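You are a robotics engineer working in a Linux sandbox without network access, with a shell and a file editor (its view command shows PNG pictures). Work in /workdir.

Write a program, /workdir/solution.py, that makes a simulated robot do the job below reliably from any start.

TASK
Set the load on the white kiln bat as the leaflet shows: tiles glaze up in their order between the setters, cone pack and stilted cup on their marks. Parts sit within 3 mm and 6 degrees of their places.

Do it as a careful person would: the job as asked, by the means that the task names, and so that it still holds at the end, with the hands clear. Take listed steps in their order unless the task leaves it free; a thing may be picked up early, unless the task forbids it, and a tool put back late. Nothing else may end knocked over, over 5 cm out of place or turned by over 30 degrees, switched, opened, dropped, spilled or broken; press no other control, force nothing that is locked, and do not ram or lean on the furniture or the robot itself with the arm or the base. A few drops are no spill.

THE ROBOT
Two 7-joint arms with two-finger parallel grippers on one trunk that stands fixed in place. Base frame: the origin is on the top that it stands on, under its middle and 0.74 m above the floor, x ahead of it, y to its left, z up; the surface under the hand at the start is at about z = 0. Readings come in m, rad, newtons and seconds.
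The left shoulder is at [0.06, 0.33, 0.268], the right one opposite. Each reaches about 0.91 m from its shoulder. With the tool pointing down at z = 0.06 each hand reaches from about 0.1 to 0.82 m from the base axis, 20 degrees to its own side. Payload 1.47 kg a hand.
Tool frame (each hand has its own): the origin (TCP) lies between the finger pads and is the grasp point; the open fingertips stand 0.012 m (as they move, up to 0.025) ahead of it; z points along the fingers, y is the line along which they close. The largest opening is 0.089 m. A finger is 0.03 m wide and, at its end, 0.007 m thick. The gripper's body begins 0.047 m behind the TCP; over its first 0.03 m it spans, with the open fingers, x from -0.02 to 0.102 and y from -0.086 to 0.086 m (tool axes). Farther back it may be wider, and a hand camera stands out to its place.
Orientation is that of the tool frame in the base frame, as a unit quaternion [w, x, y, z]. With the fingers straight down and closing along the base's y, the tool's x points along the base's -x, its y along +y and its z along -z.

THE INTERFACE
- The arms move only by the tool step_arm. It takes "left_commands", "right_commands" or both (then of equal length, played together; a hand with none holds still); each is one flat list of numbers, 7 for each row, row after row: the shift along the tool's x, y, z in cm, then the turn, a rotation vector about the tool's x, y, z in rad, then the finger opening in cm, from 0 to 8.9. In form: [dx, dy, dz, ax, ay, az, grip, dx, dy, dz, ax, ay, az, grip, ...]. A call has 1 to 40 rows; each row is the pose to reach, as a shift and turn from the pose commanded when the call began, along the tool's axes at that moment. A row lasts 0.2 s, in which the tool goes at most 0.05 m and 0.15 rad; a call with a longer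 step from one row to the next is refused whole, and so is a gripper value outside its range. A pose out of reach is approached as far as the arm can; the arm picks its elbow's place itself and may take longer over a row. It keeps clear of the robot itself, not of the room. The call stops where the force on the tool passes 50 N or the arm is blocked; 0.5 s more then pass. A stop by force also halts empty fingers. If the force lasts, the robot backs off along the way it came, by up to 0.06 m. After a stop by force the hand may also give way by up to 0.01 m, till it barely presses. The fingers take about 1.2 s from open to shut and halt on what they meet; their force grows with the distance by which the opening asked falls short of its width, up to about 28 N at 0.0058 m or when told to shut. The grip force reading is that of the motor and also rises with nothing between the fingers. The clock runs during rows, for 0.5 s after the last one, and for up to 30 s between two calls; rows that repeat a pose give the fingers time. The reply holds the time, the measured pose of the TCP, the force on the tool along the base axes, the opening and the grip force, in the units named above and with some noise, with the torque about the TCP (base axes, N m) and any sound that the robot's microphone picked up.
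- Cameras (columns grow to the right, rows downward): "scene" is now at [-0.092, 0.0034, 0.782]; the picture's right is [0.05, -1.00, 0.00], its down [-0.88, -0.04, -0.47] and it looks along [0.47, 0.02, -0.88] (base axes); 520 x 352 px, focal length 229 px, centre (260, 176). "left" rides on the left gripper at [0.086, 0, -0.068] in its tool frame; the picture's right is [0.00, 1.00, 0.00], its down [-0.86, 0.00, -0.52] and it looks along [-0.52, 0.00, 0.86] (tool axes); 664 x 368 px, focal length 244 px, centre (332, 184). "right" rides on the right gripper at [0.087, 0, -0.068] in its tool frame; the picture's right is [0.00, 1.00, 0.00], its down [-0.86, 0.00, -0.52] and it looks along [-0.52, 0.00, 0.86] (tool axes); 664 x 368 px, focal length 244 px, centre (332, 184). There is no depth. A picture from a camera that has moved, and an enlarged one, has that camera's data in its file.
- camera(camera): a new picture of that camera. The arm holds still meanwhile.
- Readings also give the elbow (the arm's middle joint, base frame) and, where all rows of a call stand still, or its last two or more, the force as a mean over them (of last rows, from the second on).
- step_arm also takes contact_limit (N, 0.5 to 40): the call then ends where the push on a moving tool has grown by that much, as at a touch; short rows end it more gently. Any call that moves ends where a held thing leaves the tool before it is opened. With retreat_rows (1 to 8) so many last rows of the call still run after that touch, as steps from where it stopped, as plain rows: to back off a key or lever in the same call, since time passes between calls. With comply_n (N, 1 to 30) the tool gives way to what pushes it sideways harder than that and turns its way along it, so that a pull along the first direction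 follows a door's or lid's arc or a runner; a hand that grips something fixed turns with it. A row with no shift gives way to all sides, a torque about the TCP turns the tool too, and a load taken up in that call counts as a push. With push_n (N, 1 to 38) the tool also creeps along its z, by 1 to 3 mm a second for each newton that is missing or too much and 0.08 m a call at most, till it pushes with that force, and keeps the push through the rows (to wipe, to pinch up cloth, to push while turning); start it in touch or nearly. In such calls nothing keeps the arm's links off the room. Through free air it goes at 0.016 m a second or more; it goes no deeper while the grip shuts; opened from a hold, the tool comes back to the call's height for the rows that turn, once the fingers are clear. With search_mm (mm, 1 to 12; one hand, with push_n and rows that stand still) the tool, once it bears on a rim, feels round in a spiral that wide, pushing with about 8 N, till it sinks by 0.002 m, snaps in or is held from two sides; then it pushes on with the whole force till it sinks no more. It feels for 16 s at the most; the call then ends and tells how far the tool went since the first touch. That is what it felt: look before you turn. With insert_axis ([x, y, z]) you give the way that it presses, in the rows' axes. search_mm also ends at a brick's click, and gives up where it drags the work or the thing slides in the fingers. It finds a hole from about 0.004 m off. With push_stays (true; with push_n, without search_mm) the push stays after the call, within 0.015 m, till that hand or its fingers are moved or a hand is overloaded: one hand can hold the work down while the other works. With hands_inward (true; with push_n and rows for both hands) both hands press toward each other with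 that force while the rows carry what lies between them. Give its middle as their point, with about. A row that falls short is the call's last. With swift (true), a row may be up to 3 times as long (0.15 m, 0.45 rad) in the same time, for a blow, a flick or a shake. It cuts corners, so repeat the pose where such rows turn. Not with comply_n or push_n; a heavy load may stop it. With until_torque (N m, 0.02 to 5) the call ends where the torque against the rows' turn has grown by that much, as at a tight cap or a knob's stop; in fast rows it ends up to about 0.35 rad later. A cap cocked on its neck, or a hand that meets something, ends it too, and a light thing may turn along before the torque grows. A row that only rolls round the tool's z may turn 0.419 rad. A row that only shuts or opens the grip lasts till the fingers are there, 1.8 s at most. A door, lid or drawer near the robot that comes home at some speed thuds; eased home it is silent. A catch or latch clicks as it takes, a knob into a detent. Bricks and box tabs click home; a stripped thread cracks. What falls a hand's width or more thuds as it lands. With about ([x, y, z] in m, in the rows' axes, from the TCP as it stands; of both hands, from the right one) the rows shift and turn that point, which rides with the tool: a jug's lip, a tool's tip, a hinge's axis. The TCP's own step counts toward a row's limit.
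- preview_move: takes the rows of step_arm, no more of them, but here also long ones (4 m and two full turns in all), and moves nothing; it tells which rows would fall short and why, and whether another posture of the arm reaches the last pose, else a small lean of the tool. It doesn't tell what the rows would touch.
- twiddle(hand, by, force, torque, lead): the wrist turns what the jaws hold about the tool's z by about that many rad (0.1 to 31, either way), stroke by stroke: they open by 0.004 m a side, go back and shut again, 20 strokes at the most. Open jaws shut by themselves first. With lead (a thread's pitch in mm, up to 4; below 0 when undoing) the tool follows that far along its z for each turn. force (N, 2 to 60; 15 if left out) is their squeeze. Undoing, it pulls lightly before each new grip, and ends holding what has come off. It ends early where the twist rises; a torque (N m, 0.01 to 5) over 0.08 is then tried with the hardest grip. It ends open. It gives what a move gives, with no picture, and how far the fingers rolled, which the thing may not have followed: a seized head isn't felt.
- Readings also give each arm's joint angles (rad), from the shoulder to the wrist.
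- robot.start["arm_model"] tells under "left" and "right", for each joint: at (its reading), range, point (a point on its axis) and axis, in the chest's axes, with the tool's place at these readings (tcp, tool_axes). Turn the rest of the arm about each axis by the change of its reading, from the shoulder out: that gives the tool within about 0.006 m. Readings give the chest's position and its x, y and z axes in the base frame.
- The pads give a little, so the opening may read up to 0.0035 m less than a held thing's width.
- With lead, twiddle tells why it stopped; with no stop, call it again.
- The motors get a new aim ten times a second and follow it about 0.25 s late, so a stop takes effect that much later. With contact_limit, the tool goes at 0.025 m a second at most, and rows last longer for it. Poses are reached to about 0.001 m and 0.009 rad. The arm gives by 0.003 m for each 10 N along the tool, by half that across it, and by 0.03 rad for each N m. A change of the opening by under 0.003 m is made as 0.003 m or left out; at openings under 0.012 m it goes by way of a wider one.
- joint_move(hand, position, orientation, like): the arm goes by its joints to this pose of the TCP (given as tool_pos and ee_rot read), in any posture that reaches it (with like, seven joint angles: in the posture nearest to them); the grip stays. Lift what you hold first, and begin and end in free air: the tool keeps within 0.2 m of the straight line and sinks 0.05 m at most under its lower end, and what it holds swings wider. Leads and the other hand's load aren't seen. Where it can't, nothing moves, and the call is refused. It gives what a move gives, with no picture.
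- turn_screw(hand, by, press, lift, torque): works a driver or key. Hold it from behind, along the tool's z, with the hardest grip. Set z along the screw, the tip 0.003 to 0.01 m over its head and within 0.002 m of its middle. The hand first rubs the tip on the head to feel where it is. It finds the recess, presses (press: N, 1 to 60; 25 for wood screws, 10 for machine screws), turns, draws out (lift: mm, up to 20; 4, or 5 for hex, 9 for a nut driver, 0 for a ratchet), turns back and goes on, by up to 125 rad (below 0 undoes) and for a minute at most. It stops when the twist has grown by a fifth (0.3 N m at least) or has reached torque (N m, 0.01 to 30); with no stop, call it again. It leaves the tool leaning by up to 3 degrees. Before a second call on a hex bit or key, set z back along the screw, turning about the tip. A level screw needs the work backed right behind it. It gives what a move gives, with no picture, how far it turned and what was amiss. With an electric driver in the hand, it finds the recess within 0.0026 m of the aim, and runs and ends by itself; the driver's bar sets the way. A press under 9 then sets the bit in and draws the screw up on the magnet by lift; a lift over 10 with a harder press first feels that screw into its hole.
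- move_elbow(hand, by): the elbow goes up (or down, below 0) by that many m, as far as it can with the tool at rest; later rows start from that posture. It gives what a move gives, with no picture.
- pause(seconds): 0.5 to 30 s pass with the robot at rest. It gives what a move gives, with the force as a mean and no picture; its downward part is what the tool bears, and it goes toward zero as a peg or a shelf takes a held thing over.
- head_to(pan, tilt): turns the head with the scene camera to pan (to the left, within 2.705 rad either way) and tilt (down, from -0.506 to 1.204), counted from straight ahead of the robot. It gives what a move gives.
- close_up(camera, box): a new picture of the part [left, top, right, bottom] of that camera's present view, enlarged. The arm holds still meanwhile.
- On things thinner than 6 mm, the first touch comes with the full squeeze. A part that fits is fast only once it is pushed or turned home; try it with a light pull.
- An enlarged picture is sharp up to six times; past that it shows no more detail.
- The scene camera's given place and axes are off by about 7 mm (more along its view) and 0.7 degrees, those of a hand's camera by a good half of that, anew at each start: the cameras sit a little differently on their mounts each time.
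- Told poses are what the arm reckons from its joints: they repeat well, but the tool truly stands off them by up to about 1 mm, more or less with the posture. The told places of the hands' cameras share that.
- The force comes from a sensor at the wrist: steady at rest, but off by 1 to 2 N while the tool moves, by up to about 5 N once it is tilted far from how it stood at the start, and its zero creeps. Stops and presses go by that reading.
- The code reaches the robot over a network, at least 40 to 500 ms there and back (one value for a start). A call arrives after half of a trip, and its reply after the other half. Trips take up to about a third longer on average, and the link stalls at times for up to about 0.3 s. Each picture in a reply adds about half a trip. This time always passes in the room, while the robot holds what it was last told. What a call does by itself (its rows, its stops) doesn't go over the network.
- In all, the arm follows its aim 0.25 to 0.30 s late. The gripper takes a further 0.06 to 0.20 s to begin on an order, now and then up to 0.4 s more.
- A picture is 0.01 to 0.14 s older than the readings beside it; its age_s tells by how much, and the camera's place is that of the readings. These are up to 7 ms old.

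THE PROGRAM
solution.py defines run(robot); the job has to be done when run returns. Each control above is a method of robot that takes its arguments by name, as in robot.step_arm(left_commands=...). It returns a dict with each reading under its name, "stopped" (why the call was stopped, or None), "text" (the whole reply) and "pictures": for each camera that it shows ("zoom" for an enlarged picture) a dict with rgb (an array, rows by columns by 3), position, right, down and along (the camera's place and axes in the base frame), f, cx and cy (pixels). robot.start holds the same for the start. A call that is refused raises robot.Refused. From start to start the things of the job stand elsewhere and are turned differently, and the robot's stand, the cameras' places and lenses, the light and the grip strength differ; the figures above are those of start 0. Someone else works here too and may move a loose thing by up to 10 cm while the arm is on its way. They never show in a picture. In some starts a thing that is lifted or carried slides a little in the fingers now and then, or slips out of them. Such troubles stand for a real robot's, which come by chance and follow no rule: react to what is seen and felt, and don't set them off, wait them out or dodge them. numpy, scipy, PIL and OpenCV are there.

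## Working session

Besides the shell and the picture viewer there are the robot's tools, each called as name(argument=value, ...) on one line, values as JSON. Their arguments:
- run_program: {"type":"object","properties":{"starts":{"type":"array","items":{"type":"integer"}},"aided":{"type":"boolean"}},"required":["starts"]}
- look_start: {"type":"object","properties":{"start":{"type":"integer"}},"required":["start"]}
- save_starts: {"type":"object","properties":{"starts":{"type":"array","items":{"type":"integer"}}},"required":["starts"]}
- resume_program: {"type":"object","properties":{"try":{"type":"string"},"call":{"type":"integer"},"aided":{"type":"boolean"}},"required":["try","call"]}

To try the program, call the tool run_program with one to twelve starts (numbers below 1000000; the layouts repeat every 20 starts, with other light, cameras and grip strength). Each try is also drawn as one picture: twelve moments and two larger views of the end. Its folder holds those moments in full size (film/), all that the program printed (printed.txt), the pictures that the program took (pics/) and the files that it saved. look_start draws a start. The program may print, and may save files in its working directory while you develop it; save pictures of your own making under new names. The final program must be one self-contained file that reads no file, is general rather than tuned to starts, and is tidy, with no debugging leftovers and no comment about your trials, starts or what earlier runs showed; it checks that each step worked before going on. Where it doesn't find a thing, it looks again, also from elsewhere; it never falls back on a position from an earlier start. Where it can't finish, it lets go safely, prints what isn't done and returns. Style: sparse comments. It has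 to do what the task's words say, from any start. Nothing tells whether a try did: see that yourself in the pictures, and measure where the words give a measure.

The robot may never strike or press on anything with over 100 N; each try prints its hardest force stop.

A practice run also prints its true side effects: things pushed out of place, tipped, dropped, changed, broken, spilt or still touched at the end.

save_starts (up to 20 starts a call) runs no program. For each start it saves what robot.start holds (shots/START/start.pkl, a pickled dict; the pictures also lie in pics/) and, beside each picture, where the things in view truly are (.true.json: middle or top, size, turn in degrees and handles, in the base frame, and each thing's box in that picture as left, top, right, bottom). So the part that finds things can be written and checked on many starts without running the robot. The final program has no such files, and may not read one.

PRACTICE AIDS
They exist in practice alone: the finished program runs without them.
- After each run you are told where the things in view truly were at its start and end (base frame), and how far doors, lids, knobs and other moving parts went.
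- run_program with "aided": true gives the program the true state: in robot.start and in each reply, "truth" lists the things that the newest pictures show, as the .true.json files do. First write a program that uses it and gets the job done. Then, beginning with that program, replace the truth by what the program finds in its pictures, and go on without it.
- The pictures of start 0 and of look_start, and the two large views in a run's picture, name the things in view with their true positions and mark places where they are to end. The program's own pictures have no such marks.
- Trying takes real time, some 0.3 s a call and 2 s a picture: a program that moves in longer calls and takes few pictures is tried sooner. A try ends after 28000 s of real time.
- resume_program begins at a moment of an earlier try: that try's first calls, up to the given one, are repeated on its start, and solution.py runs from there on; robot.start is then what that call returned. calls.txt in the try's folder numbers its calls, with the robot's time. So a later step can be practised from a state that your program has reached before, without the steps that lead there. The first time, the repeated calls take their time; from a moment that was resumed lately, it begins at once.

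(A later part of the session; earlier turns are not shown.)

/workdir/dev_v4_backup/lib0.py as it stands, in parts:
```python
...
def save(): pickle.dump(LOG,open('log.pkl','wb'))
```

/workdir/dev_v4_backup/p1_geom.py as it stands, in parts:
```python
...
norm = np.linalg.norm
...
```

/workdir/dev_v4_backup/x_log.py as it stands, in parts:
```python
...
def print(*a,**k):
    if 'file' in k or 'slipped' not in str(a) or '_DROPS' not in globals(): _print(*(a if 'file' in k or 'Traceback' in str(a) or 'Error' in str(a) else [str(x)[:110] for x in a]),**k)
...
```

```bash
cd /workdir && cat > dev/score.py <<'E'
import numpy as np
def score(name,bat,parts):
    bx,by,byaw=bat; a=np.radians(byaw); R=np.array([[np.cos(a),-np.sin(a)],[np.sin(a),np.cos(a)]])
    out=[]
    for kind,x,y,z,yaw in parts:
        p=np.array([x,y],float)
        place,fold={'t':((-55,0),90),'s':((-55,0),180),'k':((68,36),360),'l':((68,-24),120),'c':((68,-24),0)}[kind]
        if kind=='l':
            b=np.radians(yaw); p-=4*np.array([-np.sin(b),np.cos(b)])
        d=np.linalg.norm(p-(np.array([bx,by])+R@place))
        ang=abs((yaw-byaw+fold/2)%fold-fold/2) if fold else 0
        out.append((d,ang))
    out=np.array(out); print(name,'worst mm %.1f deg %.0f'%tuple(out.max(0)),np.round(out[:,0],1),sorted(p[3] for p in parts))
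def P(s):
    v=[tuple(map(int,r.split())) for r in s.split(';')]
    return [(k,*r) for k,r in zip('tststst'+'klc',v)]
if __name__=='__main__':
  score(230,(290,-34,-89),P('289 20 34 -89;289 22 45 -89;289 21 70 -89;289 22 81 -89;288 22 106 -89;289 22 117 -89;289 21 142 -89;327 -102 57 -89;271 -102 36 -89;267 -103 67 -88'))
  score(231,(242,18,-89),P('241 71 34 -89;241 73 45 -89;241 72 70 -89;241 73 81 -89;241 72 106 -89;241 72 117 -89;242 72 142 -89;279 -50 57 -89;224 -50 36 -89;220 -51 67 -88'))
  score(232,(258,-24,-88),P('255 31 34 -88;256 31 45 -88;256 31 70 -88;256 31 81 92;256 31 106 -88;256 30 117 -88;256 31 142 -88;297 -91 57 -89;239 -92 36 -88;236 -92 67 -71'))
  score(233,(305,134,-89),P('304 189 34 -89;304 189 45 -88;303 190 70 -88;304 189 81 -88;304 189 106 -89;304 189 117 -88;304 190 142 -89;343 66 57 -89;287 65 36 -89;283 65 67 -131'))
  score(234,(282,135,116),P('307 85 34 -64;307 86 81 -64;307 85 70 -64;307 86 117 116;306 87 106 -64;306 86 45 -64;306 86 142 -64;220 181 57 117;277 205 36 -124;274 208 67 -78'))
  score(235,(248,30,-89),P('247 85 34 -89;247 85 45 -89;247 85 70 -89;247 84 81 -89;247 84 106 -89;247 84 117 -88;247 85 142 -89;286 -38 57 -89;230 -39 36 -88;226 -39 67 -88'))
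  score(236,(285,35,-86),P('281 89 34 -85;281 90 45 94;281 89 70 -85;282 90 81 -86;281 89 106 -86;281 89 117 -86;281 90 142 -86;327 -32 57 -86;271 -35 36 -86;266 -36 67 -93'))
  score(237,(250,15,-91),P('251 69 34 -91;251 70 45 -91;251 69 70 -91;251 69 81 -91;251 70 106 -92;252 68 117 -91;252 69 142 -91;285 -54 57 -91;229 -53 36 -91;225 -54 67 43'))
  score(238,(233,120,-88),P('230 175 34 -88;231 175 45 92;231 175 70 -88;231 175 81 -88;231 175 106 -88;231 176 117 -88;230 175 142 -88;271 53 57 -88;215 51 36 -88;211 52 67 -94'))
  score(239,(290,21,-87),P('287 75 34 -87;287 75 45 -87;287 76 70 -87;287 75 81 -87;287 75 106 -87;286 75 117 -87;287 75 142 -87;330 -46 57 -87;273 -48 36 -87;270 -49 67 -98'))
E
python3 dev/score.py; cut -c1-110 runs/027_start230/calls.txt | sed -n 40,135p | grep -n -i -E "stop|close|camera" | head -5; ls runs/027_start230/pics | wc -l; grep -n -i "stopped\|row 14" runs/027_start230/calls.txt | cut -c1-200 | head -20; sed -n 1,3p runs/027_start230/calls.txt | cut -c1-200
```

```text
230 worst mm 1.4 deg 0 [1.  1.  0.  1.  1.4 1.  0.  0.7 0.4 0.6] [34, 36, 45, 57, 67, 70, 81, 106, 117, 142]
231 worst mm 2.0 deg 0 [2.  0.  1.  0.  1.  1.  1.4 0.7 0.9 1. ] [34, 36, 45, 57, 67, 70, 81, 106, 117, 142]
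232 worst mm 1.5 deg 1 [1.1 0.1 0.1 0.1 0.1 1.  0.1 0.7 1.5 0.9] [34, 36, 45, 57, 67, 70, 81, 106, 117, 142]
233 worst mm 1.4 deg 1 [0.  0.  1.4 0.  0.  0.  1.  1.  1.  1. ] [34, 36, 45, 57, 67, 70, 81, 106, 117, 142]
234 worst mm 1.4 deg 1 [1.1 1.  1.1 1.  1.4 0.4 0.4 0.7 0.6 1.4] [34, 36, 45, 57, 67, 70, 81, 106, 117, 142]
235 worst mm 1.1 deg 1 [0.  0.  0.  1.  1.  1.  0.  1.  1.1 1. ] [34, 36, 45, 57, 67, 70, 81, 106, 117, 142]
236 worst mm 2.1 deg 1 [0.9 0.2 0.9 0.8 0.9 0.9 0.2 2.1 1.4 1.5] [34, 36, 45, 57, 67, 70, 81, 106, 117, 142]
237 worst mm 2.2 deg 1 [1.  0.  1.  1.  0.  2.2 1.4 0.4 0.4 1.4] [34, 36, 45, 57, 67, 70, 81, 106, 117, 142]
238 worst mm 1.1 deg 0 [1.1 0.1 0.1 0.1 0.1 1.  1.1 0.5 0.5 0.9] [34, 36, 45, 57, 67, 70, 81, 106, 117, 142]
239 worst mm 1.5 deg 0 [0.9 0.9 0.1 0.9 0.9 1.5 0.9 1.1 0.6 0.9] [34, 36, 45, 57, 67, 70, 81, 106, 117, 142]
5:44 100.7 s camera
6:45 101.3 s close_up
9:48 104.7 s camera
10:49 104.9 s close_up
13:52 111.5 s close_up
206
1 5.8 s step_arm
2 12.1 s step_arm
3 15.4 s step_arm
```

View /workdir/runs/027_start230/film.png

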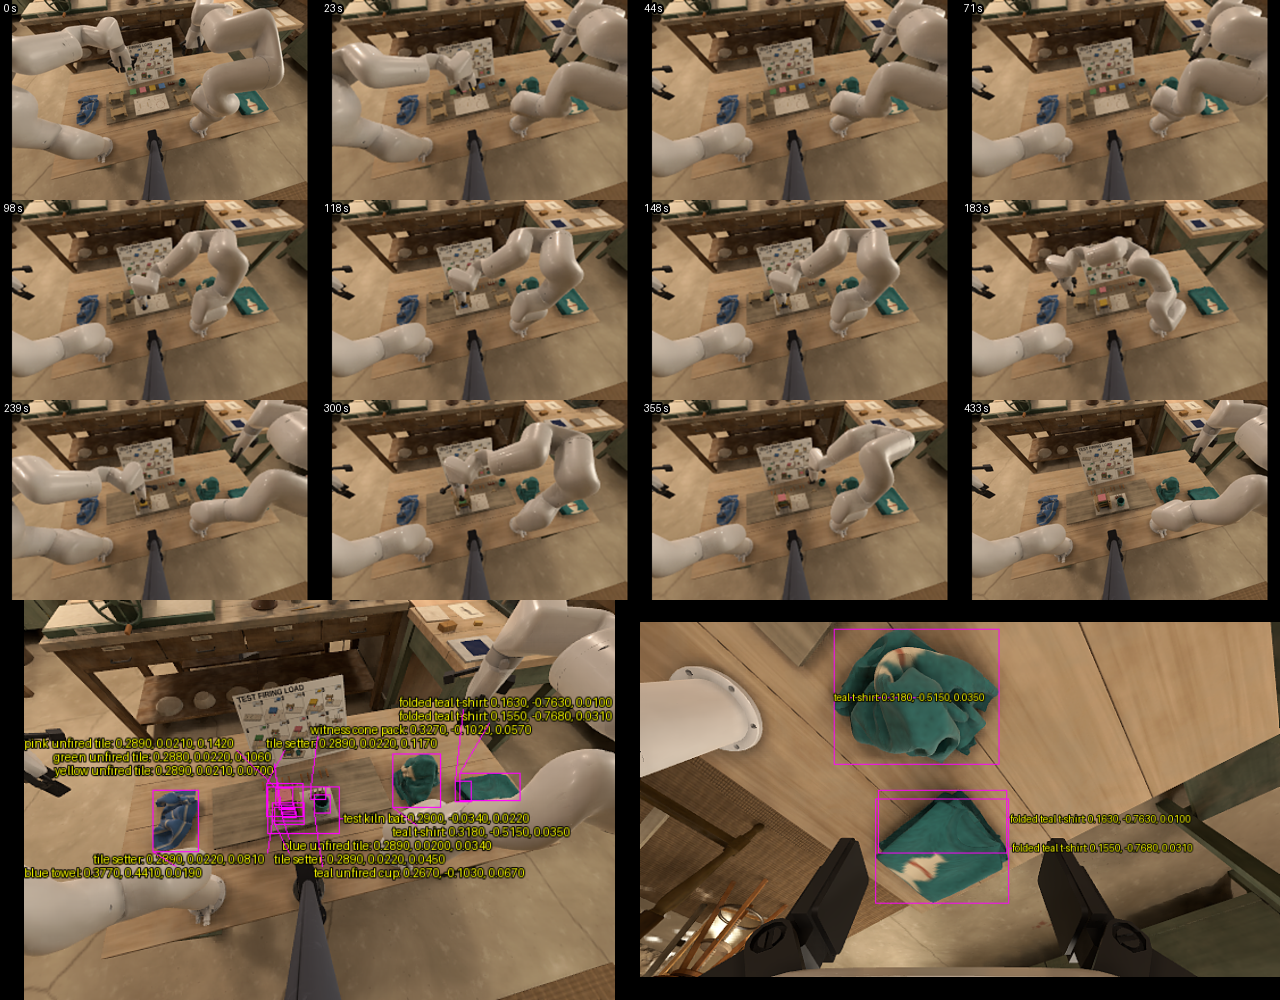

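```bash
cd /workdir/runs/027_start230 && sed -n 76,112p calls.txt | tr '\n' ';'; echo; ls pics | grep png | sed -n 36,56p | tr '\n' ' '
```

```text
76 149.2 s step_arm;77 151.4 s step_arm;78 151.5 s camera;79 152.0 s close_up;80 158.7 s step_arm;81 158.8 s preview_move;82 163.4 s step_arm;83 163.5 s camera;84 163.7 s close_up;85 167.3 s step_arm;86 169.7 s step_arm;87 169.8 s preview_move;88 174.4 s step_arm;89 174.6 s preview_move;90 183.2 s step_arm;91 184.6 s step_arm;92 184.7 s camera;93 185.0 s close_up;94 186.6 s step_arm;95 188.8 s step_arm;96 194.8 s step_arm;97 194.9 s camera;98 200.6 s step_arm;99 200.7 s camera;100 204.5 s step_arm;101 204.6 s camera;102 212.3 s step_arm;103 214.9 s step_arm;104 215.0 s camera;105 215.4 s close_up;106 221.1 s step_arm;107 221.2 s preview_move;108 226.3 s step_arm;109 226.3 s camera;110 226.5 s close_up;111 230.7 s step_arm;112 232.8 s step_arm;
092_zoom.png 093_right.png 099_right.png 100_zoom.png 105_left.png 106_zoom.png 116_right.png 117_zoom.png 122_right.png 124_right.png 126_right.png 130_right.png 131_zoom.png 136_left.png 137_zoom.png 140_zoom.png 144_zoom.png 145_left.png 150_left.png 151_zoom.png 154_left.png 
```

```bash
cd /workdir/runs/027_start230 && python3 - <<'E'
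from PIL import Image, ImageDraw
n=['105_left','106_zoom','116_right','117_zoom']
im=Image.new('RGB',(664*2,368*2))
for i,k in enumerate(n):
    p=Image.open(f'pics/{k}.png').convert('RGB').resize((664,368)); ImageDraw.Draw(p).text((5,5),k,fill='yellow'); im.paste(p,((i%2)*664,(i//2)*368))
im.save('/tmp/m230.png')
E
```

```text
(no output)
```

View /tmp/m230.png

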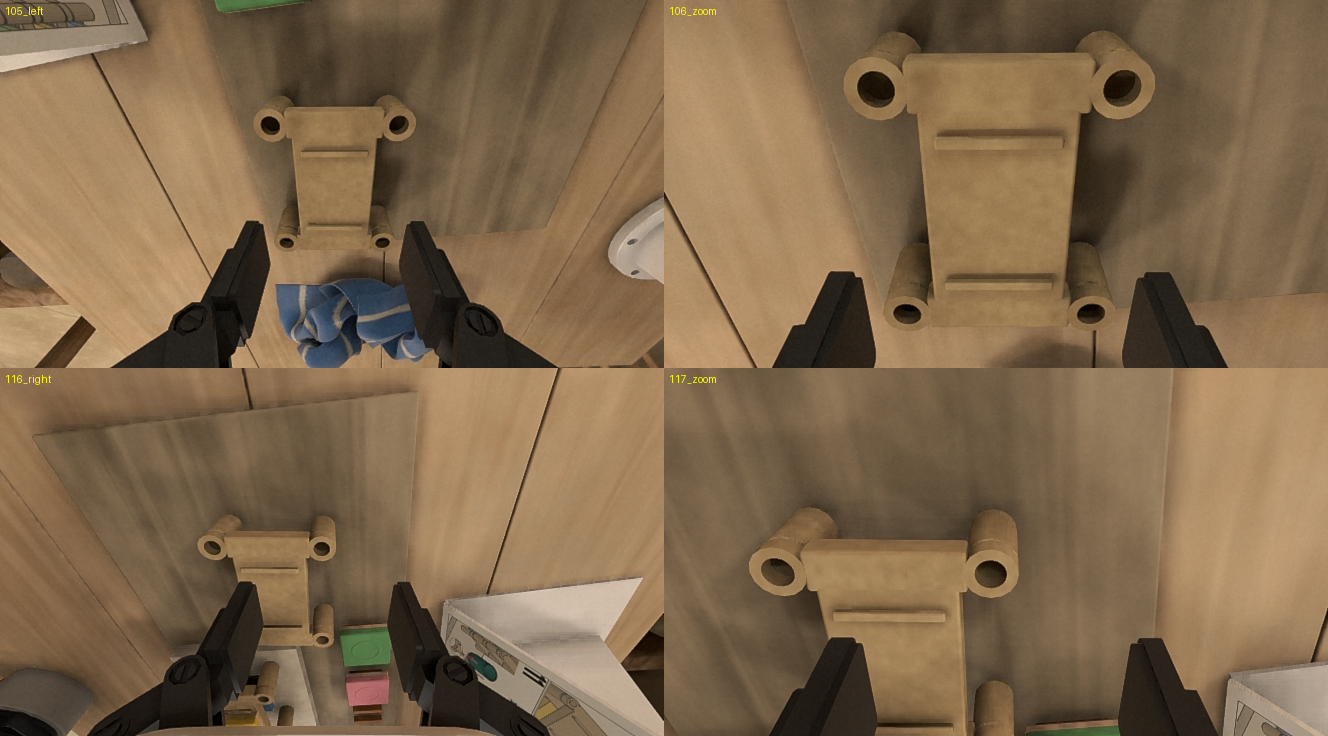

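run_program(starts=[220,221,222,223,224,225,226,227,228,229])

```text
start 220: the program ran to its end; ended at 407 s after 208 calls; force stops 0; side effects: none; picture: runs/028_start220/film.png
truly, at the start (base frame, m): test kiln bat middle [0.257, 0.033, 0.022], turned -92.0 degrees; blue unfired tile middle [0.393, -0.091, 0.026], turned -92.0 degrees; tile setter middle [0.248, 0.274, 0.035], turned -88.0 degrees; yellow unfired tile middle [0.395, -0.011, 0.026], turned -92.0 degrees; tile setter middle [0.389, 0.292, 0.035], turned -177.0 degrees; green unfired tile middle [0.4, 0.149, 0.026], turned -92.0 degrees; tile setter middle [0.234, -0.206, 0.035], turned -87.0 degrees; pink unfired tile middle [0.398, 0.069, 0.026], turned -92.0 degrees; witness cone pack middle [0.401, -0.176, 0.041], turned -92.0 degrees; three point stilt middle [0.332, -0.174, 0.02], turned -92.0 degrees; teal unfired cup middle [0.375, -0.26, 0.036], turned -92.0 degrees; kiln load leaflet middle [0.581, 0.011, 0.133], turned -89.0 degrees; kiln load ware board middle [0.309, 0.032, 0.01], turned -92.0 degrees; blue towel middle [0.327, 0.491, 0.019], its own corners [[0.384, 0.573, 0.001], [0.434, 0.426, 0.002], [0.338, 0.416, 0.029], [0.213, 0.531, 0.001]], 25% lying open; teal t-shirt middle [0.268, -0.465, 0.035], its own corners (two of the hem, then the upper outer ends) [[0.188, -0.459, 0.002], [0.267, -0.439, 0.001], [0.286, -0.563, 0.001], [0.208, -0.391, 0.003]], the middle of its top edge [0.361, -0.517, 0.002], 18% lying open
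truly, at the end (base frame, m): test kiln bat middle [0.257, 0.033, 0.022], turned -92.0 degrees; blue unfired tile middle [0.258, 0.088, 0.034], turned -92.0 degrees; tile setter middle [0.258, 0.088, 0.045], turned -92.0 degrees; yellow unfired tile middle [0.259, 0.088, 0.07], turned -92.0 degrees; tile setter middle [0.259, 0.087, 0.081], turned 88.0 degrees; green unfired tile middle [0.258, 0.088, 0.106], turned -92.0 degrees; tile setter middle [0.258, 0.087, 0.117], turned -92.0 degrees; pink unfired tile middle [0.258, 0.087, 0.142], turned -92.0 degrees; witness cone pack middle [0.291, -0.036, 0.057], turned -92.0 degrees; three point stilt middle [0.235, -0.034, 0.036], turned -92.0 degrees; teal unfired cup middle [0.231, -0.035, 0.067], turned -96.0 degrees; blue towel middle [0.327, 0.491, 0.019], its own corners [[0.384, 0.573, 0.001], [0.434, 0.426, 0.002], [0.338, 0.416, 0.029], [0.213, 0.531, 0.001]], 25% lying open; teal t-shirt middle [0.268, -0.465, 0.035], its own corners (two of the hem, then the upper outer ends) [[0.188, -0.459, 0.002], [0.267, -0.439, 0.001], [0.286, -0.563, 0.001], [0.208, -0.391, 0.003]], the middle of its top edge [0.361, -0.517, 0.002], 18% lying open; folded teal t-shirt middle [0.105, -0.718, 0.031], turned -89.0 degrees; folded teal t-shirt middle [0.114, -0.713, 0.01], turned -91.0 degrees
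The load is set.

start 221: the program ran to its end; ended at 378 s after 205 calls; force stops 0; side effects: none; picture: runs/028_start221/film.png
truly, at the start (base frame, m): test kiln bat middle [0.249, 0.021, 0.022], turned -84.0 degrees; blue unfired tile middle [0.401, -0.083, 0.026], turned -84.0 degrees; tile setter middle [0.208, 0.258, 0.035], turned -80.0 degrees; yellow unfired tile middle [0.393, -0.004, 0.026], turned -84.0 degrees; tile setter middle [0.336, 0.282, 0.035], turned -90.0 degrees; green unfired tile middle [0.376, 0.155, 0.026], turned -84.0 degrees; tile setter middle [0.259, -0.219, 0.035], turned -79.0 degrees; pink unfired tile middle [0.384, 0.076, 0.026], turned -84.0 degrees; witness cone pack middle [0.42, -0.167, 0.041], turned -84.0 degrees; three point stilt middle [0.352, -0.174, 0.02], turned -84.0 degrees; teal unfired cup middle [0.407, -0.254, 0.036], turned -84.0 degrees; kiln load leaflet middle [0.59, 0.046, 0.133], turned -91.0 degrees; kiln load ware board middle [0.301, 0.026, 0.01], turned -84.0 degrees; teal t-shirt middle [0.268, -0.465, 0.035], its own corners (two of the hem, then the upper outer ends) [[0.188, -0.459, 0.002], [0.267, -0.439, 0.001], [0.286, -0.563, 0.001], [0.208, -0.392, 0.003]], the middle of its top edge [0.361, -0.517, 0.002], 18% lying open
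truly, at the end (base frame, m): test kiln bat middle [0.249, 0.021, 0.022], turned -84.0 degrees; blue unfired tile middle [0.243, 0.075, 0.034], turned -84.0 degrees; tile setter middle [0.244, 0.076, 0.045], turned -84.0 degrees; yellow unfired tile middle [0.243, 0.076, 0.07], turned -84.0 degrees; tile setter middle [0.243, 0.076, 0.081], turned -84.0 degrees; green unfired tile middle [0.244, 0.076, 0.106], turned -84.0 degrees; tile setter middle [0.244, 0.076, 0.117], turned -84.0 degrees; pink unfired tile middle [0.243, 0.076, 0.142], turned -84.0 degrees; witness cone pack middle [0.292, -0.043, 0.057], turned -84.0 degrees; three point stilt middle [0.237, -0.049, 0.036], turned -84.0 degrees; teal unfired cup middle [0.233, -0.049, 0.067], turned -92.0 degrees; blue towel middle [0.327, 0.491, 0.019], its own corners [[0.384, 0.573, 0.001], [0.434, 0.426, 0.002], [0.338, 0.416, 0.029], [0.213, 0.531, 0.001]], 25% lying open; teal t-shirt middle [0.268, -0.465, 0.035], its own corners (two of the hem, then the upper outer ends) [[0.188, -0.459, 0.002], [0.267, -0.439, 0.001], [0.286, -0.563, 0.001], [0.208, -0.392, 0.003]], the middle of its top edge [0.361, -0.517, 0.002], 18% lying open; folded teal t-shirt middle [0.105, -0.718, 0.031], turned -89.0 degrees; folded teal t-shirt middle [0.113, -0.713, 0.01], turned -91.0 degrees
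The load is set.

start 222: the program ran to its end; ended at 493 s after 214 calls; force stops 0; side effects: none; picture: runs/028_start222/film.png
truly, at the start (base frame, m): test kiln bat middle [0.312, 0.121, 0.022], turned -90.0 degrees; blue unfired tile middle [0.452, 0.001, 0.026], turned -90.0 degrees; tile setter middle [0.294, 0.361, 0.035], turned -86.0 degrees; yellow unfired tile middle [0.452, 0.081, 0.026], turned -90.0 degrees; tile setter middle [0.424, 0.371, 0.035], turned -96.0 degrees; green unfired tile middle [0.451, 0.241, 0.026], turned -90.0 degrees; tile setter middle [0.297, -0.119, 0.035], turned -85.0 degrees; pink unfired tile middle [0.452, 0.161, 0.026], turned -90.0 degrees; witness cone pack middle [0.463, -0.083, 0.041], turned -90.0 degrees; three point stilt middle [0.396, -0.085, 0.02], turned 60.0 degrees; teal unfired cup middle [0.437, -0.187, 0.036], turned 8.0 degrees; kiln load leaflet middle [0.637, 0.158, 0.133], turned -92.0 degrees; blue towel middle [0.377, 0.591, 0.019], its own corners [[0.434, 0.673, 0.001], [0.484, 0.526, 0.002], [0.388, 0.516, 0.029], [0.263, 0.631, 0.001]], 25% lying open; kiln load ware board middle [0.364, 0.121, 0.01], turned -90.0 degrees; teal t-shirt middle [0.318, -0.365, 0.035], its own corners (two of the hem, then the upper outer ends) [[0.238, -0.359, 0.002], [0.317, -0.339, 0.001], [0.336, -0.463, 0.001], [0.258, -0.292, 0.003]], the middle of its top edge [0.411, -0.417, 0.002], 18% lying open
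truly, at the end (base frame, m): test kiln bat middle [0.312, 0.121, 0.022], turned -90.0 degrees; blue unfired tile middle [0.311, 0.176, 0.034], turned -90.0 degrees; tile setter middle [0.312, 0.175, 0.045], turned -90.0 degrees; yellow unfired tile middle [0.311, 0.176, 0.07], turned -90.0 degrees; tile setter middle [0.312, 0.175, 0.081], turned -90.0 degrees; green unfired tile middle [0.311, 0.176, 0.106], turned -90.0 degrees; tile setter middle [0.312, 0.175, 0.117], turned -89.0 degrees; pink unfired tile middle [0.312, 0.176, 0.142], turned -90.0 degrees; witness cone pack middle [0.348, 0.052, 0.057], turned -90.0 degrees; three point stilt middle [0.286, 0.056, 0.036], turned 30.0 degrees; teal unfired cup middle [0.288, 0.053, 0.067], turned 8.0 degrees; blue towel middle [0.377, 0.591, 0.019], its own corners [[0.434, 0.673, 0.001], [0.484, 0.526, 0.002], [0.388, 0.516, 0.029], [0.263, 0.631, 0.001]], 25% lying open; folded teal t-shirt middle [0.155, -0.618, 0.031], turned -89.0 degrees; teal t-shirt middle [0.318, -0.365, 0.035], its own corners (two of the hem, then the upper outer ends) [[0.238, -0.359, 0.002], [0.317, -0.339, 0.001], [0.336, -0.463, 0.001], [0.258, -0.292, 0.003]], the middle of its top edge [0.411, -0.417, 0.002], 18% lying open; folded teal t-shirt middle [0.163, -0.613, 0.01], turned -91.0 degrees
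The load is set.

start 223: the program ran to its end; ended at 440 s after 236 calls; force stops 0; side effects: none; picture: runs/028_start223/film.png
truly, at the start (base frame, m): test kiln bat middle [0.301, 0.021, 0.022], turned -91.0 degrees; blue unfired tile middle [0.439, -0.101, 0.026], turned -91.0 degrees; tile setter middle [0.289, 0.261, 0.035], turned -87.0 degrees; yellow unfired tile middle [0.441, -0.021, 0.026], turned -91.0 degrees; tile setter middle [0.43, 0.31, 0.035], turned 24.0 degrees; green unfired tile middle [0.443, 0.139, 0.026], turned -91.0 degrees; tile setter middle [0.282, -0.219, 0.035], turned -86.0 degrees; pink unfired tile middle [0.442, 0.059, 0.026], turned -91.0 degrees; witness cone pack middle [0.443, -0.171, 0.041], turned -78.0 degrees; three point stilt middle [0.379, -0.185, 0.02], turned -91.0 degrees; teal unfired cup middle [0.424, -0.271, 0.036], turned -91.0 degrees; kiln load ware board middle [0.353, 0.02, 0.01], turned -91.0 degrees; kiln load leaflet middle [0.625, 0.018, 0.133], turned -92.0 degrees; teal t-shirt middle [0.318, -0.465, 0.035], its own corners (two of the hem, then the upper outer ends) [[0.238, -0.459, 0.002], [0.317, -0.439, 0.001], [0.336, -0.563, 0.001], [0.258, -0.392, 0.003]], the middle of its top edge [0.411, -0.517, 0.002], 18% lying open
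truly, at the end (base frame, m): test kiln bat middle [0.301, 0.021, 0.022], turned -91.0 degrees; blue unfired tile middle [0.302, 0.076, 0.034], turned -91.0 degrees; tile setter middle [0.302, 0.076, 0.045], turned -91.0 degrees; yellow unfired tile middle [0.302, 0.077, 0.07], turned -91.0 degrees; tile setter middle [0.302, 0.077, 0.081], turned -91.0 degrees; green unfired tile middle [0.301, 0.076, 0.106], turned -91.0 degrees; tile setter middle [0.302, 0.076, 0.117], turned -91.0 degrees; pink unfired tile middle [0.302, 0.077, 0.142], turned -91.0 degrees; witness cone pack middle [0.336, -0.049, 0.057], turned -91.0 degrees; three point stilt middle [0.28, -0.046, 0.036], turned -91.0 degrees; teal unfired cup middle [0.276, -0.046, 0.067], turned -77.0 degrees; teal t-shirt middle [0.318, -0.465, 0.035], its own corners (two of the hem, then the upper outer ends) [[0.238, -0.459, 0.002], [0.317, -0.439, 0.001], [0.336, -0.563, 0.001], [0.258, -0.392, 0.003]], the middle of its top edge [0.411, -0.517, 0.002], 18% lying open; blue towel middle [0.377, 0.491, 0.019], its own corners [[0.434, 0.573, 0.001], [0.484, 0.426, 0.002], [0.388, 0.416, 0.029], [0.263, 0.531, 0.001]], 25% lying open; folded teal t-shirt middle [0.155, -0.718, 0.031], turned -89.0 degrees; folded teal t-shirt middle [0.163, -0.713, 0.01], turned -91.0 degrees
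At the setter: the setter slipped out of the fingers.
The load is set.

start 224: the program ran to its end; ended at 405 s after 211 calls; force stops 0; side effects: none; picture: runs/028_start224/film.png
truly, at the start (base frame, m): test kiln bat middle [0.298, -0.025, 0.022], turned -90.0 degrees; blue unfired tile middle [0.438, -0.145, 0.026], turned -90.0 degrees; tile setter middle [0.282, 0.215, 0.035], turned -86.0 degrees; yellow unfired tile middle [0.438, -0.065, 0.026], turned -90.0 degrees; tile setter middle [0.412, 0.225, 0.035], turned -96.0 degrees; green unfired tile middle [0.438, 0.095, 0.026], turned -90.0 degrees; tile setter middle [0.269, -0.258, 0.035], turned -27.0 degrees; pink unfired tile middle [0.438, 0.015, 0.026], turned -90.0 degrees; witness cone pack middle [0.466, -0.222, 0.041], turned -173.0 degrees; three point stilt middle [0.379, -0.23, 0.02], turned -90.0 degrees; teal unfired cup middle [0.425, -0.315, 0.036], turned -90.0 degrees; kiln load ware board middle [0.35, -0.025, 0.01], turned -90.0 degrees; kiln load leaflet middle [0.627, -0.096, 0.133], turned -86.0 degrees; teal t-shirt middle [0.318, -0.515, 0.035], its own corners (two of the hem, then the upper outer ends) [[0.238, -0.509, 0.002], [0.317, -0.489, 0.001], [0.336, -0.613, 0.001], [0.258, -0.441, 0.003]], the middle of its top edge [0.411, -0.567, 0.002], 18% lying open
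truly, at the end (base frame, m): test kiln bat middle [0.298, -0.025, 0.022], turned -90.0 degrees; blue unfired tile middle [0.298, 0.029, 0.034], turned -90.0 degrees; tile setter middle [0.298, 0.03, 0.045], turned -90.0 degrees; yellow unfired tile middle [0.298, 0.031, 0.07], turned -89.0 degrees; tile setter middle [0.298, 0.03, 0.081], turned -90.0 degrees; green unfired tile middle [0.298, 0.03, 0.106], turned -91.0 degrees; tile setter middle [0.298, 0.029, 0.117], turned -90.0 degrees; pink unfired tile middle [0.299, 0.03, 0.142], turned -90.0 degrees; witness cone pack middle [0.334, -0.095, 0.057], turned -90.0 degrees; three point stilt middle [0.278, -0.093, 0.036], turned -90.0 degrees; teal unfired cup middle [0.274, -0.091, 0.067], turned -75.0 degrees; teal t-shirt middle [0.318, -0.515, 0.035], its own corners (two of the hem, then the upper outer ends) [[0.238, -0.509, 0.002], [0.317, -0.489, 0.001], [0.336, -0.613, 0.001], [0.258, -0.441, 0.003]], the middle of its top edge [0.411, -0.567, 0.002], 18% lying open; blue towel middle [0.377, 0.441, 0.019], its own corners [[0.434, 0.523, 0.001], [0.484, 0.376, 0.002], [0.388, 0.366, 0.029], [0.263, 0.481, 0.001]], 25% lying open; folded teal t-shirt middle [0.155, -0.768, 0.031], turned -89.0 degrees; folded teal t-shirt middle [0.164, -0.763, 0.01], turned -91.0 degrees
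The load is set.

start 225: the program ran to its end; ended at 458 s after 233 calls; force stops 0; side effects: none; picture: runs/028_start225/film.png
truly, at the start (base frame, m): test kiln bat middle [0.307, 0.13, 0.022], turned -92.0 degrees; blue unfired tile middle [0.442, 0.005, 0.026], turned -92.0 degrees; tile setter middle [0.301, 0.371, 0.035], turned -88.0 degrees; yellow unfired tile middle [0.446, 0.085, 0.026], turned -92.0 degrees; tile setter middle [0.452, 0.418, 0.035], turned -15.0 degrees; green unfired tile middle [0.452, 0.245, 0.026], turned -92.0 degrees; tile setter middle [0.282, -0.109, 0.035], turned -87.0 degrees; pink unfired tile middle [0.449, 0.165, 0.026], turned -92.0 degrees; witness cone pack middle [0.449, -0.08, 0.041], turned -92.0 degrees; three point stilt middle [0.38, -0.078, 0.02], turned -92.0 degrees; teal unfired cup middle [0.423, -0.164, 0.036], turned -92.0 degrees; blue towel middle [0.377, 0.591, 0.019], its own corners [[0.434, 0.673, 0.001], [0.484, 0.526, 0.002], [0.388, 0.516, 0.029], [0.263, 0.631, 0.001]], 25% lying open; kiln load leaflet middle [0.627, 0.088, 0.133], turned -89.0 degrees; kiln load ware board middle [0.359, 0.128, 0.01], turned -92.0 degrees; teal t-shirt middle [0.318, -0.365, 0.035], its own corners (two of the hem, then the upper outer ends) [[0.238, -0.359, 0.002], [0.317, -0.339, 0.001], [0.336, -0.463, 0.001], [0.258, -0.292, 0.003]], the middle of its top edge [0.411, -0.417, 0.002], 18% lying open
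truly, at the end (base frame, m): test kiln bat middle [0.307, 0.13, 0.022], turned -92.0 degrees; blue unfired tile middle [0.309, 0.185, 0.034], turned -92.0 degrees; tile setter middle [0.309, 0.185, 0.045], turned -92.0 degrees; yellow unfired tile middle [0.309, 0.186, 0.07], turned -92.0 degrees; tile setter middle [0.309, 0.185, 0.081], turned -92.0 degrees; green unfired tile middle [0.31, 0.186, 0.106], turned -93.0 degrees; tile setter middle [0.31, 0.185, 0.117], turned -92.0 degrees; pink unfired tile middle [0.31, 0.186, 0.142], turned -92.0 degrees; witness cone pack middle [0.341, 0.061, 0.057], turned -92.0 degrees; three point stilt middle [0.285, 0.063, 0.036], turned -92.0 degrees; teal unfired cup middle [0.281, 0.064, 0.067], turned -96.0 degrees; blue towel middle [0.377, 0.591, 0.019], its own corners [[0.434, 0.673, 0.001], [0.484, 0.526, 0.002], [0.388, 0.516, 0.029], [0.263, 0.631, 0.001]], 25% lying open; folded teal t-shirt middle [0.155, -0.618, 0.031], turned -89.0 degrees; teal t-shirt middle [0.318, -0.365, 0.035], its own corners (two of the hem, then the upper outer ends) [[0.238, -0.359, 0.002], [0.317, -0.339, 0.001], [0.336, -0.463, 0.001], [0.258, -0.292, 0.003]], the middle of its top edge [0.411, -0.417, 0.002], 18% lying open; folded teal t-shirt middle [0.163, -0.613, 0.01], turned -91.0 degrees
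The load is set.

start 226: the program ran to its end; ended at 392 s after 212 calls; force stops 0; side effects: none; picture: runs/028_start226/film.png
truly, at the start (base frame, m): test kiln bat middle [0.298, 0.025, 0.022], turned -90.0 degrees; blue unfired tile middle [0.438, -0.095, 0.026], turned -90.0 degrees; tile setter middle [0.267, 0.262, 0.035], turned -72.0 degrees; yellow unfired tile middle [0.438, -0.015, 0.026], turned -90.0 degrees; tile setter middle [0.415, 0.248, 0.035], turned -23.0 degrees; green unfired tile middle [0.438, 0.145, 0.026], turned -90.0 degrees; tile setter middle [0.282, -0.215, 0.035], turned -85.0 degrees; pink unfired tile middle [0.438, 0.065, 0.026], turned -90.0 degrees; witness cone pack middle [0.448, -0.18, 0.041], turned -90.0 degrees; three point stilt middle [0.379, -0.18, 0.02], turned -90.0 degrees; teal unfired cup middle [0.425, -0.265, 0.036], turned -90.0 degrees; kiln load ware board middle [0.35, 0.025, 0.01], turned -90.0 degrees; kiln load leaflet middle [0.617, 0.026, 0.133], turned -87.0 degrees; teal t-shirt middle [0.318, -0.465, 0.035], its own corners (two of the hem, then the upper outer ends) [[0.238, -0.459, 0.002], [0.317, -0.439, 0.001], [0.336, -0.563, 0.001], [0.258, -0.391, 0.003]], the middle of its top edge [0.411, -0.517, 0.002], 18% lying open
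truly, at the end (base frame, m): test kiln bat middle [0.298, 0.025, 0.022], turned -90.0 degrees; blue unfired tile middle [0.297, 0.079, 0.034], turned -90.0 degrees; tile setter middle [0.298, 0.08, 0.045], turned -90.0 degrees; yellow unfired tile middle [0.298, 0.082, 0.07], turned -90.0 degrees; tile setter middle [0.299, 0.08, 0.081], turned -90.0 degrees; green unfired tile middle [0.298, 0.081, 0.106], turned -90.0 degrees; tile setter middle [0.299, 0.079, 0.117], turned -90.0 degrees; pink unfired tile middle [0.298, 0.08, 0.142], turned -90.0 degrees; witness cone pack middle [0.334, -0.043, 0.057], turned -90.0 degrees; three point stilt middle [0.279, -0.044, 0.036], turned -90.0 degrees; teal unfired cup middle [0.274, -0.043, 0.067], turned -90.0 degrees; teal t-shirt middle [0.318, -0.465, 0.035], its own corners (two of the hem, then the upper outer ends) [[0.238, -0.459, 0.002], [0.317, -0.439, 0.001], [0.336, -0.563, 0.001], [0.258, -0.391, 0.003]], the middle of its top edge [0.411, -0.517, 0.002], 18% lying open; blue towel middle [0.377, 0.491, 0.019], its own corners [[0.434, 0.573, 0.001], [0.484, 0.426, 0.002], [0.388, 0.416, 0.029], [0.263, 0.531, 0.001]], 25% lying open; folded teal t-shirt middle [0.155, -0.718, 0.031], turned -89.0 degrees; folded teal t-shirt middle [0.164, -0.713, 0.01], turned -91.0 degrees
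The load is set.

start 227: the program ran to its end; ended at 387 s after 225 calls; force stops 0; side effects: none; picture: runs/028_start227/film.png
truly, at the start (base frame, m): test kiln bat middle [0.234, 0.031, 0.022], turned -89.0 degrees; blue unfired tile middle [0.377, -0.085, 0.026], turned -89.0 degrees; tile setter middle [0.198, 0.282, 0.035], turned 82.0 degrees; yellow unfired tile middle [0.375, -0.005, 0.026], turned -89.0 degrees; tile setter middle [0.342, 0.284, 0.035], turned -95.0 degrees; green unfired tile middle [0.371, 0.155, 0.026], turned -89.0 degrees; tile setter middle [0.224, -0.209, 0.035], turned -84.0 degrees; pink unfired tile middle [0.373, 0.075, 0.026], turned -89.0 degrees; witness cone pack middle [0.389, -0.17, 0.041], turned -89.0 degrees; three point stilt middle [0.321, -0.172, 0.02], turned -89.0 degrees; teal unfired cup middle [0.368, -0.256, 0.036], turned -89.0 degrees; kiln load leaflet middle [0.569, -0.022, 0.133], turned -91.0 degrees; kiln load ware board middle [0.286, 0.032, 0.01], turned -89.0 degrees; blue towel middle [0.327, 0.491, 0.019], its own corners [[0.384, 0.573, 0.001], [0.434, 0.426, 0.002], [0.338, 0.416, 0.029], [0.213, 0.531, 0.001]], 25% lying open; teal t-shirt middle [0.268, -0.465, 0.035], its own corners (two of the hem, then the upper outer ends) [[0.188, -0.459, 0.002], [0.267, -0.439, 0.001], [0.286, -0.563, 0.001], [0.208, -0.392, 0.003]], the middle of its top edge [0.361, -0.517, 0.002], 18% lying open
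truly, at the end (base frame, m): test kiln bat middle [0.234, 0.031, 0.022], turned -89.0 degrees; blue unfired tile middle [0.233, 0.086, 0.034], turned -88.0 degrees; tile setter middle [0.233, 0.085, 0.045], turned 91.0 degrees; yellow unfired tile middle [0.233, 0.086, 0.07], turned -89.0 degrees; tile setter middle [0.233, 0.086, 0.081], turned -89.0 degrees; green unfired tile middle [0.234, 0.087, 0.106], turned -88.0 degrees; tile setter middle [0.234, 0.086, 0.117], turned -88.0 degrees; pink unfired tile middle [0.233, 0.087, 0.142], turned -88.0 degrees; witness cone pack middle [0.272, -0.036, 0.057], turned -88.0 degrees; three point stilt middle [0.217, -0.038, 0.036], turned -88.0 degrees; teal unfired cup middle [0.212, -0.037, 0.067], turned -73.0 degrees; blue towel middle [0.327, 0.491, 0.019], its own corners [[0.384, 0.573, 0.001], [0.434, 0.426, 0.002], [0.338, 0.416, 0.029], [0.213, 0.531, 0.001]], 25% lying open; teal t-shirt middle [0.268, -0.465, 0.035], its own corners (two of the hem, then the upper outer ends) [[0.188, -0.459, 0.002], [0.267, -0.439, 0.001], [0.286, -0.563, 0.001], [0.208, -0.392, 0.003]], the middle of its top edge [0.361, -0.517, 0.002], 18% lying open; folded teal t-shirt middle [0.105, -0.718, 0.031], turned -89.0 degrees; folded teal t-shirt middle [0.113, -0.713, 0.01], turned -91.0 degrees
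At the setter: the left arm stopped (stopped in row 15 (left hand): the force on the tool changed by as much as was asked; the commanded pose now lies on the row's line, as far along as the tool got).
The load is set.

start 228: the program ran to its end; ended at 430 s after 236 calls; force stops 0; side effects: none; picture: runs/028_start228/film.png
truly, at the start (base frame, m): test kiln bat middle [0.299, 0.018, 0.022], turned -93.0 degrees; blue unfired tile middle [0.433, -0.108, 0.026], turned -93.0 degrees; tile setter middle [0.294, 0.259, 0.035], turned -89.0 degrees; yellow unfired tile middle [0.437, -0.028, 0.026], turned -93.0 degrees; tile setter middle [0.428, 0.297, 0.035], turned 13.0 degrees; green unfired tile middle [0.444, 0.132, 0.026], turned -93.0 degrees; tile setter middle [0.272, -0.221, 0.035], turned -88.0 degrees; pink unfired tile middle [0.44, 0.052, 0.026], turned -93.0 degrees; witness cone pack middle [0.439, -0.194, 0.041], turned -93.0 degrees; three point stilt middle [0.37, -0.19, 0.02], turned -93.0 degrees; teal unfired cup middle [0.401, -0.291, 0.036], turned 128.0 degrees; kiln load leaflet middle [0.638, 0.015, 0.133], turned -90.0 degrees; kiln load ware board middle [0.351, 0.016, 0.01], turned -93.0 degrees; teal t-shirt middle [0.318, -0.465, 0.035], its own corners (two of the hem, then the upper outer ends) [[0.238, -0.459, 0.002], [0.317, -0.439, 0.001], [0.336, -0.563, 0.001], [0.258, -0.391, 0.003]], the middle of its top edge [0.411, -0.517, 0.002], 18% lying open
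truly, at the end (base frame, m): test kiln bat middle [0.299, 0.018, 0.022], turned -93.0 degrees; blue unfired tile middle [0.302, 0.072, 0.034], turned -93.0 degrees; tile setter middle [0.302, 0.072, 0.045], turned -93.0 degrees; yellow unfired tile middle [0.302, 0.073, 0.07], turned -93.0 degrees; tile setter middle [0.302, 0.072, 0.081], turned -93.0 degrees; green unfired tile middle [0.302, 0.074, 0.106], turned -92.0 degrees; tile setter middle [0.302, 0.073, 0.117], turned -93.0 degrees; pink unfired tile middle [0.301, 0.073, 0.142], turned -93.0 degrees; witness cone pack middle [0.332, -0.052, 0.057], turned -93.0 degrees; three point stilt middle [0.276, -0.049, 0.036], turned -93.0 degrees; teal unfired cup middle [0.272, -0.048, 0.067], turned 140.0 degrees; teal t-shirt middle [0.318, -0.465, 0.035], its own corners (two of the hem, then the upper outer ends) [[0.238, -0.459, 0.002], [0.317, -0.439, 0.001], [0.336, -0.563, 0.001], [0.258, -0.391, 0.003]], the middle of its top edge [0.411, -0.517, 0.002], 18% lying open; blue towel middle [0.377, 0.491, 0.019], its own corners [[0.434, 0.573, 0.001], [0.484, 0.426, 0.002], [0.388, 0.416, 0.029], [0.263, 0.531, 0.001]], 25% lying open; folded teal t-shirt middle [0.155, -0.718, 0.031], turned -89.0 degrees; folded teal t-shirt middle [0.164, -0.713, 0.01], turned -91.0 degrees
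At the cone pack: the cone pack slipped out of the fingers.
The load is set.

start 229: the program ran to its end; ended at 406 s after 215 calls; force stops 0; side effects: none; picture: runs/028_start229/film.png
truly, at the start (base frame, m): test kiln bat middle [0.258, 0.032, 0.022], turned -88.0 degrees; blue unfired tile middle [0.403, -0.083, 0.026], turned -88.0 degrees; tile setter middle [0.224, 0.236, 0.035], turned 27.0 degrees; yellow unfired tile middle [0.4, -0.003, 0.026], turned -88.0 degrees; tile setter middle [0.363, 0.286, 0.035], turned -94.0 degrees; green unfired tile middle [0.394, 0.157, 0.026], turned -88.0 degrees; tile setter middle [0.251, -0.209, 0.035], turned -83.0 degrees; pink unfired tile middle [0.397, 0.077, 0.026], turned -88.0 degrees; witness cone pack middle [0.416, -0.168, 0.041], turned -88.0 degrees; three point stilt middle [0.347, -0.17, 0.02], turned -88.0 degrees; teal unfired cup middle [0.388, -0.264, 0.036], turned 152.0 degrees; kiln load leaflet middle [0.581, -0.04, 0.133], turned -93.0 degrees; kiln load ware board middle [0.31, 0.033, 0.01], turned -88.0 degrees; teal t-shirt middle [0.268, -0.465, 0.035], its own corners (two of the hem, then the upper outer ends) [[0.188, -0.459, 0.002], [0.267, -0.439, 0.001], [0.286, -0.563, 0.001], [0.208, -0.391, 0.003]], the middle of its top edge [0.361, -0.517, 0.002], 18% lying open
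truly, at the end (base frame, m): test kiln bat middle [0.258, 0.032, 0.022], turned -88.0 degrees; blue unfired tile middle [0.256, 0.086, 0.034], turned -88.0 degrees; tile setter middle [0.256, 0.086, 0.045], turned 92.0 degrees; yellow unfired tile middle [0.256, 0.087, 0.07], turned -88.0 degrees; tile setter middle [0.256, 0.086, 0.081], turned -88.0 degrees; green unfired tile middle [0.257, 0.086, 0.106], turned -88.0 degrees; tile setter middle [0.257, 0.086, 0.117], turned -88.0 degrees; pink unfired tile middle [0.256, 0.087, 0.142], turned -88.0 degrees; witness cone pack middle [0.297, -0.035, 0.057], turned -88.0 degrees; three point stilt middle [0.241, -0.037, 0.036], turned -88.0 degrees; teal unfired cup middle [0.237, -0.037, 0.067], turned 139.0 degrees; blue towel middle [0.327, 0.491, 0.019], its own corners [[0.384, 0.573, 0.001], [0.434, 0.426, 0.002], [0.338, 0.416, 0.029], [0.213, 0.531, 0.001]], 25% lying open; teal t-shirt middle [0.268, -0.465, 0.035], its own corners (two of the hem, then the upper outer ends) [[0.188, -0.459, 0.002], [0.267, -0.439, 0.001], [0.286, -0.563, 0.001], [0.208, -0.391, 0.003]], the middle of its top edge [0.361, -0.517, 0.002], 18% lying open; folded teal t-shirt middle [0.105, -0.718, 0.031], turned -89.0 degrees; folded teal t-shirt middle [0.114, -0.713, 0.01], turned -91.0 degrees
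At the setter: the left arm stopped (stopped in row 15 (left hand): the force on the tool changed by as much as was asked; the commanded pose now lies on the row's line, as far along as the tool got).
The load is set.
```

```bash
cd /workdir/dev && python3 - <<'E'
from score import *
score(220,(257,33,-92),P('258 88 34 -92;258 88 45 -92;259 88 70 -92;259 87 81 88;258 88 106 -92;258 87 117 -92;258 87 142 -92;291 -36 57 -92;235 -34 36 -92;231 -35 67 -96'))
score(221,(249,21,-84),P('243 75 34 -84;244 76 45 -84;243 76 70 -84;243 76 81 -84;244 76 106 -84;244 76 117 -84;243 76 142 -84;292 -43 57 -84;237 -49 36 -84;233 -49 67 -92'))
score(222,(312,121,-90),P('311 176 34 -90;312 175 45 -90;311 176 70 -90;312 175 81 -90;311 176 106 -90;312 175 117 -89;312 176 142 -90;348 52 57 -90;286 56 36 30;288 53 67 8'))
score(223,(301,21,-91),P('302 76 34 -91;302 76 45 -91;302 77 70 -91;302 77 81 -91;301 76 106 -91;302 76 117 -91;302 77 142 -91;336 -49 57 -91;280 -46 36 -91;276 -46 67 -77'))
score(224,(298,-25,-90),P('298 29 34 -90;298 30 45 -90;298 31 70 -89;298 30 81 -90;298 30 106 -91;298 29 117 -90;299 30 142 -90;334 -95 57 -90;278 -93 36 -90;274 -91 67 -75'))
score(225,(307,130,-92),P('309 185 34 -92;309 185 45 -92;309 186 70 -92;309 185 81 -92;310 186 106 -93;310 185 117 -92;310 186 142 -92;341 61 57 -92;285 63 36 -92;281 64 67 -96'))
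score(226,(298,25,-90),P('297 79 34 -90;298 80 45 -90;298 82 70 -90;299 80 81 -90;298 81 106 -90;299 79 117 -90;298 80 142 -90;334 -43 57 -90;279 -44 36 -90;274 -43 67 -90'))
score(227,(234,31,-89),P('233 86 34 -88;233 85 45 91;233 86 70 -89;233 86 81 -89;234 87 106 -88;234 86 117 -88;233 87 142 -88;272 -36 57 -88;217 -38 36 -88;212 -37 67 -73'))
score(228,(299,18,-93),P('302 72 34 -93;302 72 45 -93;302 73 70 -93;302 72 81 -93;302 74 106 -92;302 73 117 -93;301 73 142 -93;332 -52 57 -93;276 -49 36 -93;272 -48 67 140'))
score(229,(258,32,-88),P('256 86 34 -88;256 86 45 92;256 87 70 -88;256 86 81 -88;257 86 106 -88;257 86 117 -88;256 87 142 -88;297 -35 57 -88;241 -37 36 -88;237 -37 67 139'))
E
cd ../runs; for s in 227 229; do echo $s; awk '{print $1,$4}' 028_start$s/calls.txt | sed -n 44,150p | sed -e 's/step_arm/s/;s/preview_move/P/;s/camera/c/;s/close_up/z/' | tr -d ' ' | tr '\n' ' '; echo; ls 028_start$s/pics | grep png | sed -n 18,66p | sed 's/.png//' | tr '\n' ' '; echo; done
```

```text
220 worst mm 1.3 deg 0 [0.9 0.9 0.1 1.  0.9 1.3 1.3 0.4 0.4 0.9] [34, 36, 45, 57, 67, 70, 81, 106, 117, 142]
221 worst mm 0.8 deg 0 [0.7 0.8 0.4 0.4 0.8 0.8 0.4 0.2 0.8 0.8] [34, 36, 45, 57, 67, 70, 81, 106, 117, 142]
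222 worst mm 1.0 deg 1 [1.  1.  1.  1.  1.  1.  0.  1.  0.5 0. ] [34, 36, 45, 57, 67, 70, 81, 106, 117, 142]
223 worst mm 1.4 deg 0 [0.  0.  1.  1.  1.  0.  1.  1.4 0.7 0.6] [34, 36, 45, 57, 67, 70, 81, 106, 117, 142]
224 worst mm 2.0 deg 1 [1. 0. 1. 0. 0. 1. 1. 2. 0. 2.] [34, 36, 45, 57, 67, 70, 81, 106, 117, 142]
225 worst mm 1.5 deg 1 [0.1 0.1 1.  0.1 1.5 1.1 1.5 0.4 0.4 1.2] [34, 36, 45, 57, 67, 70, 81, 106, 117, 142]
226 worst mm 2.0 deg 0 [1.4 0.  2.  1.  1.  1.4 0.  0.  1.4 0. ] [34, 36, 45, 57, 67, 70, 81, 106, 117, 142]
227 worst mm 2.0 deg 1 [0.  1.  0.  0.  1.4 1.  1.  0.9 2.  0.9] [34, 36, 45, 57, 67, 70, 81, 106, 117, 142]
228 worst mm 1.1 deg 1 [0.9 0.9 0.1 0.9 1.1 0.1 0.9 0.6 0.5 0.8] [34, 36, 45, 57, 67, 70, 81, 106, 117, 142]
229 worst mm 1.3 deg 0 [1.  1.  0.1 1.  1.3 1.3 0.1 0.7 0.7 0.6] [34, 36, 45, 57, 67, 70, 81, 106, 117, 142]
227
44s 45c 46z 47s 48P 49P 50P 51P 52P 53s 54c 55z 56s 57s 58z 59s 60s 61z 62c 63s 64s 65s 66s 67c 68z 69P 70s 71c 72z 73s 74s 75z 76s 77s 78z 79c 80s 81s 82s 83s 84c 85z 86P 87s 88c 89z 90s 91s 92z 93s 94s 95z 96c 97s 98s 99s 100s 101c 102z 103P 104s 105c 106z 107P 108s 109c 110z 111s 112s 113z 114s 115s 116z 117c 118s 119s 120s 121s 122c 123z 124P 125s 126c 127z 128s 129s 130P 131s 132c 133P 134s 135c 136z 137s 138s 139z 140s 141s 142z 143c 144s 145s 146s 147s 148c 149z 150P 
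037_zoom 040_left 043_left 044_zoom 049_zoom 053_zoom 054_left 060_left 061_zoom 071_left 072_zoom 076_zoom 080_zoom 081_left 087_left 088_zoom 091_left 092_zoom 096_zoom 099_zoom 100_left 107_left 108_zoom 111_left 112_zoom 116_zoom 119_zoom 120_left 126_left 127_zoom 131_left 132_zoom 135_left 136_zoom 139_zoom 143_zoom 144_left 150_left 151_zoom 154_left 155_zoom 161_left 164_left 165_zoom 168_zoom 172_zoom 173_left 179_left 180_zoom 
229
44z 45P 46s 47c 48z 49s 50s 51z 52s 53s 54z 55c 56s 57s 58s 59s 60c 61z 62P 63s 64c 65z 66s 67s 68z 69s 70s 71z 72c 73s 74s 75s 76s 77c 78z 79s 80P 81s 82c 83z 84s 85s 86P 87P 88s 89c 90P 91s 92c 93z 94s 95s 96z 97s 98s 99z 100c 101s 102s 103s 104s 105c 106z 107P 108s 109c 110z 111s 112s 113z 114s 115s 116z 117c 118s 119s 120s 121s 122c 123z 124P 125s 126c 127z 128s 129s 130z 131s 132s 133z 134c 135s 136s 137s 138s 139c 140z 141P 142s 143c 144z 145s 146s 147z 148s 149s 150z 
037_zoom 041_right 042_zoom 046_zoom 050_zoom 051_right 057_right 058_zoom 062_right 063_zoom 067_zoom 071_zoom 072_right 078_right 079_zoom 082_right 083_zoom 087_zoom 091_zoom 092_right 098_right 099_zoom 104_left 105_zoom 112_left 115_left 116_zoom 120_zoom 123_zoom 125_left 130_left 131_zoom 135_left 136_zoom 139_zoom 143_zoom 144_left 149_left 150_zoom 154_left 155_zoom 158_zoom 162_zoom 163_left 168_left 169_zoom 173_left 174_zoom 177_zoom 
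```

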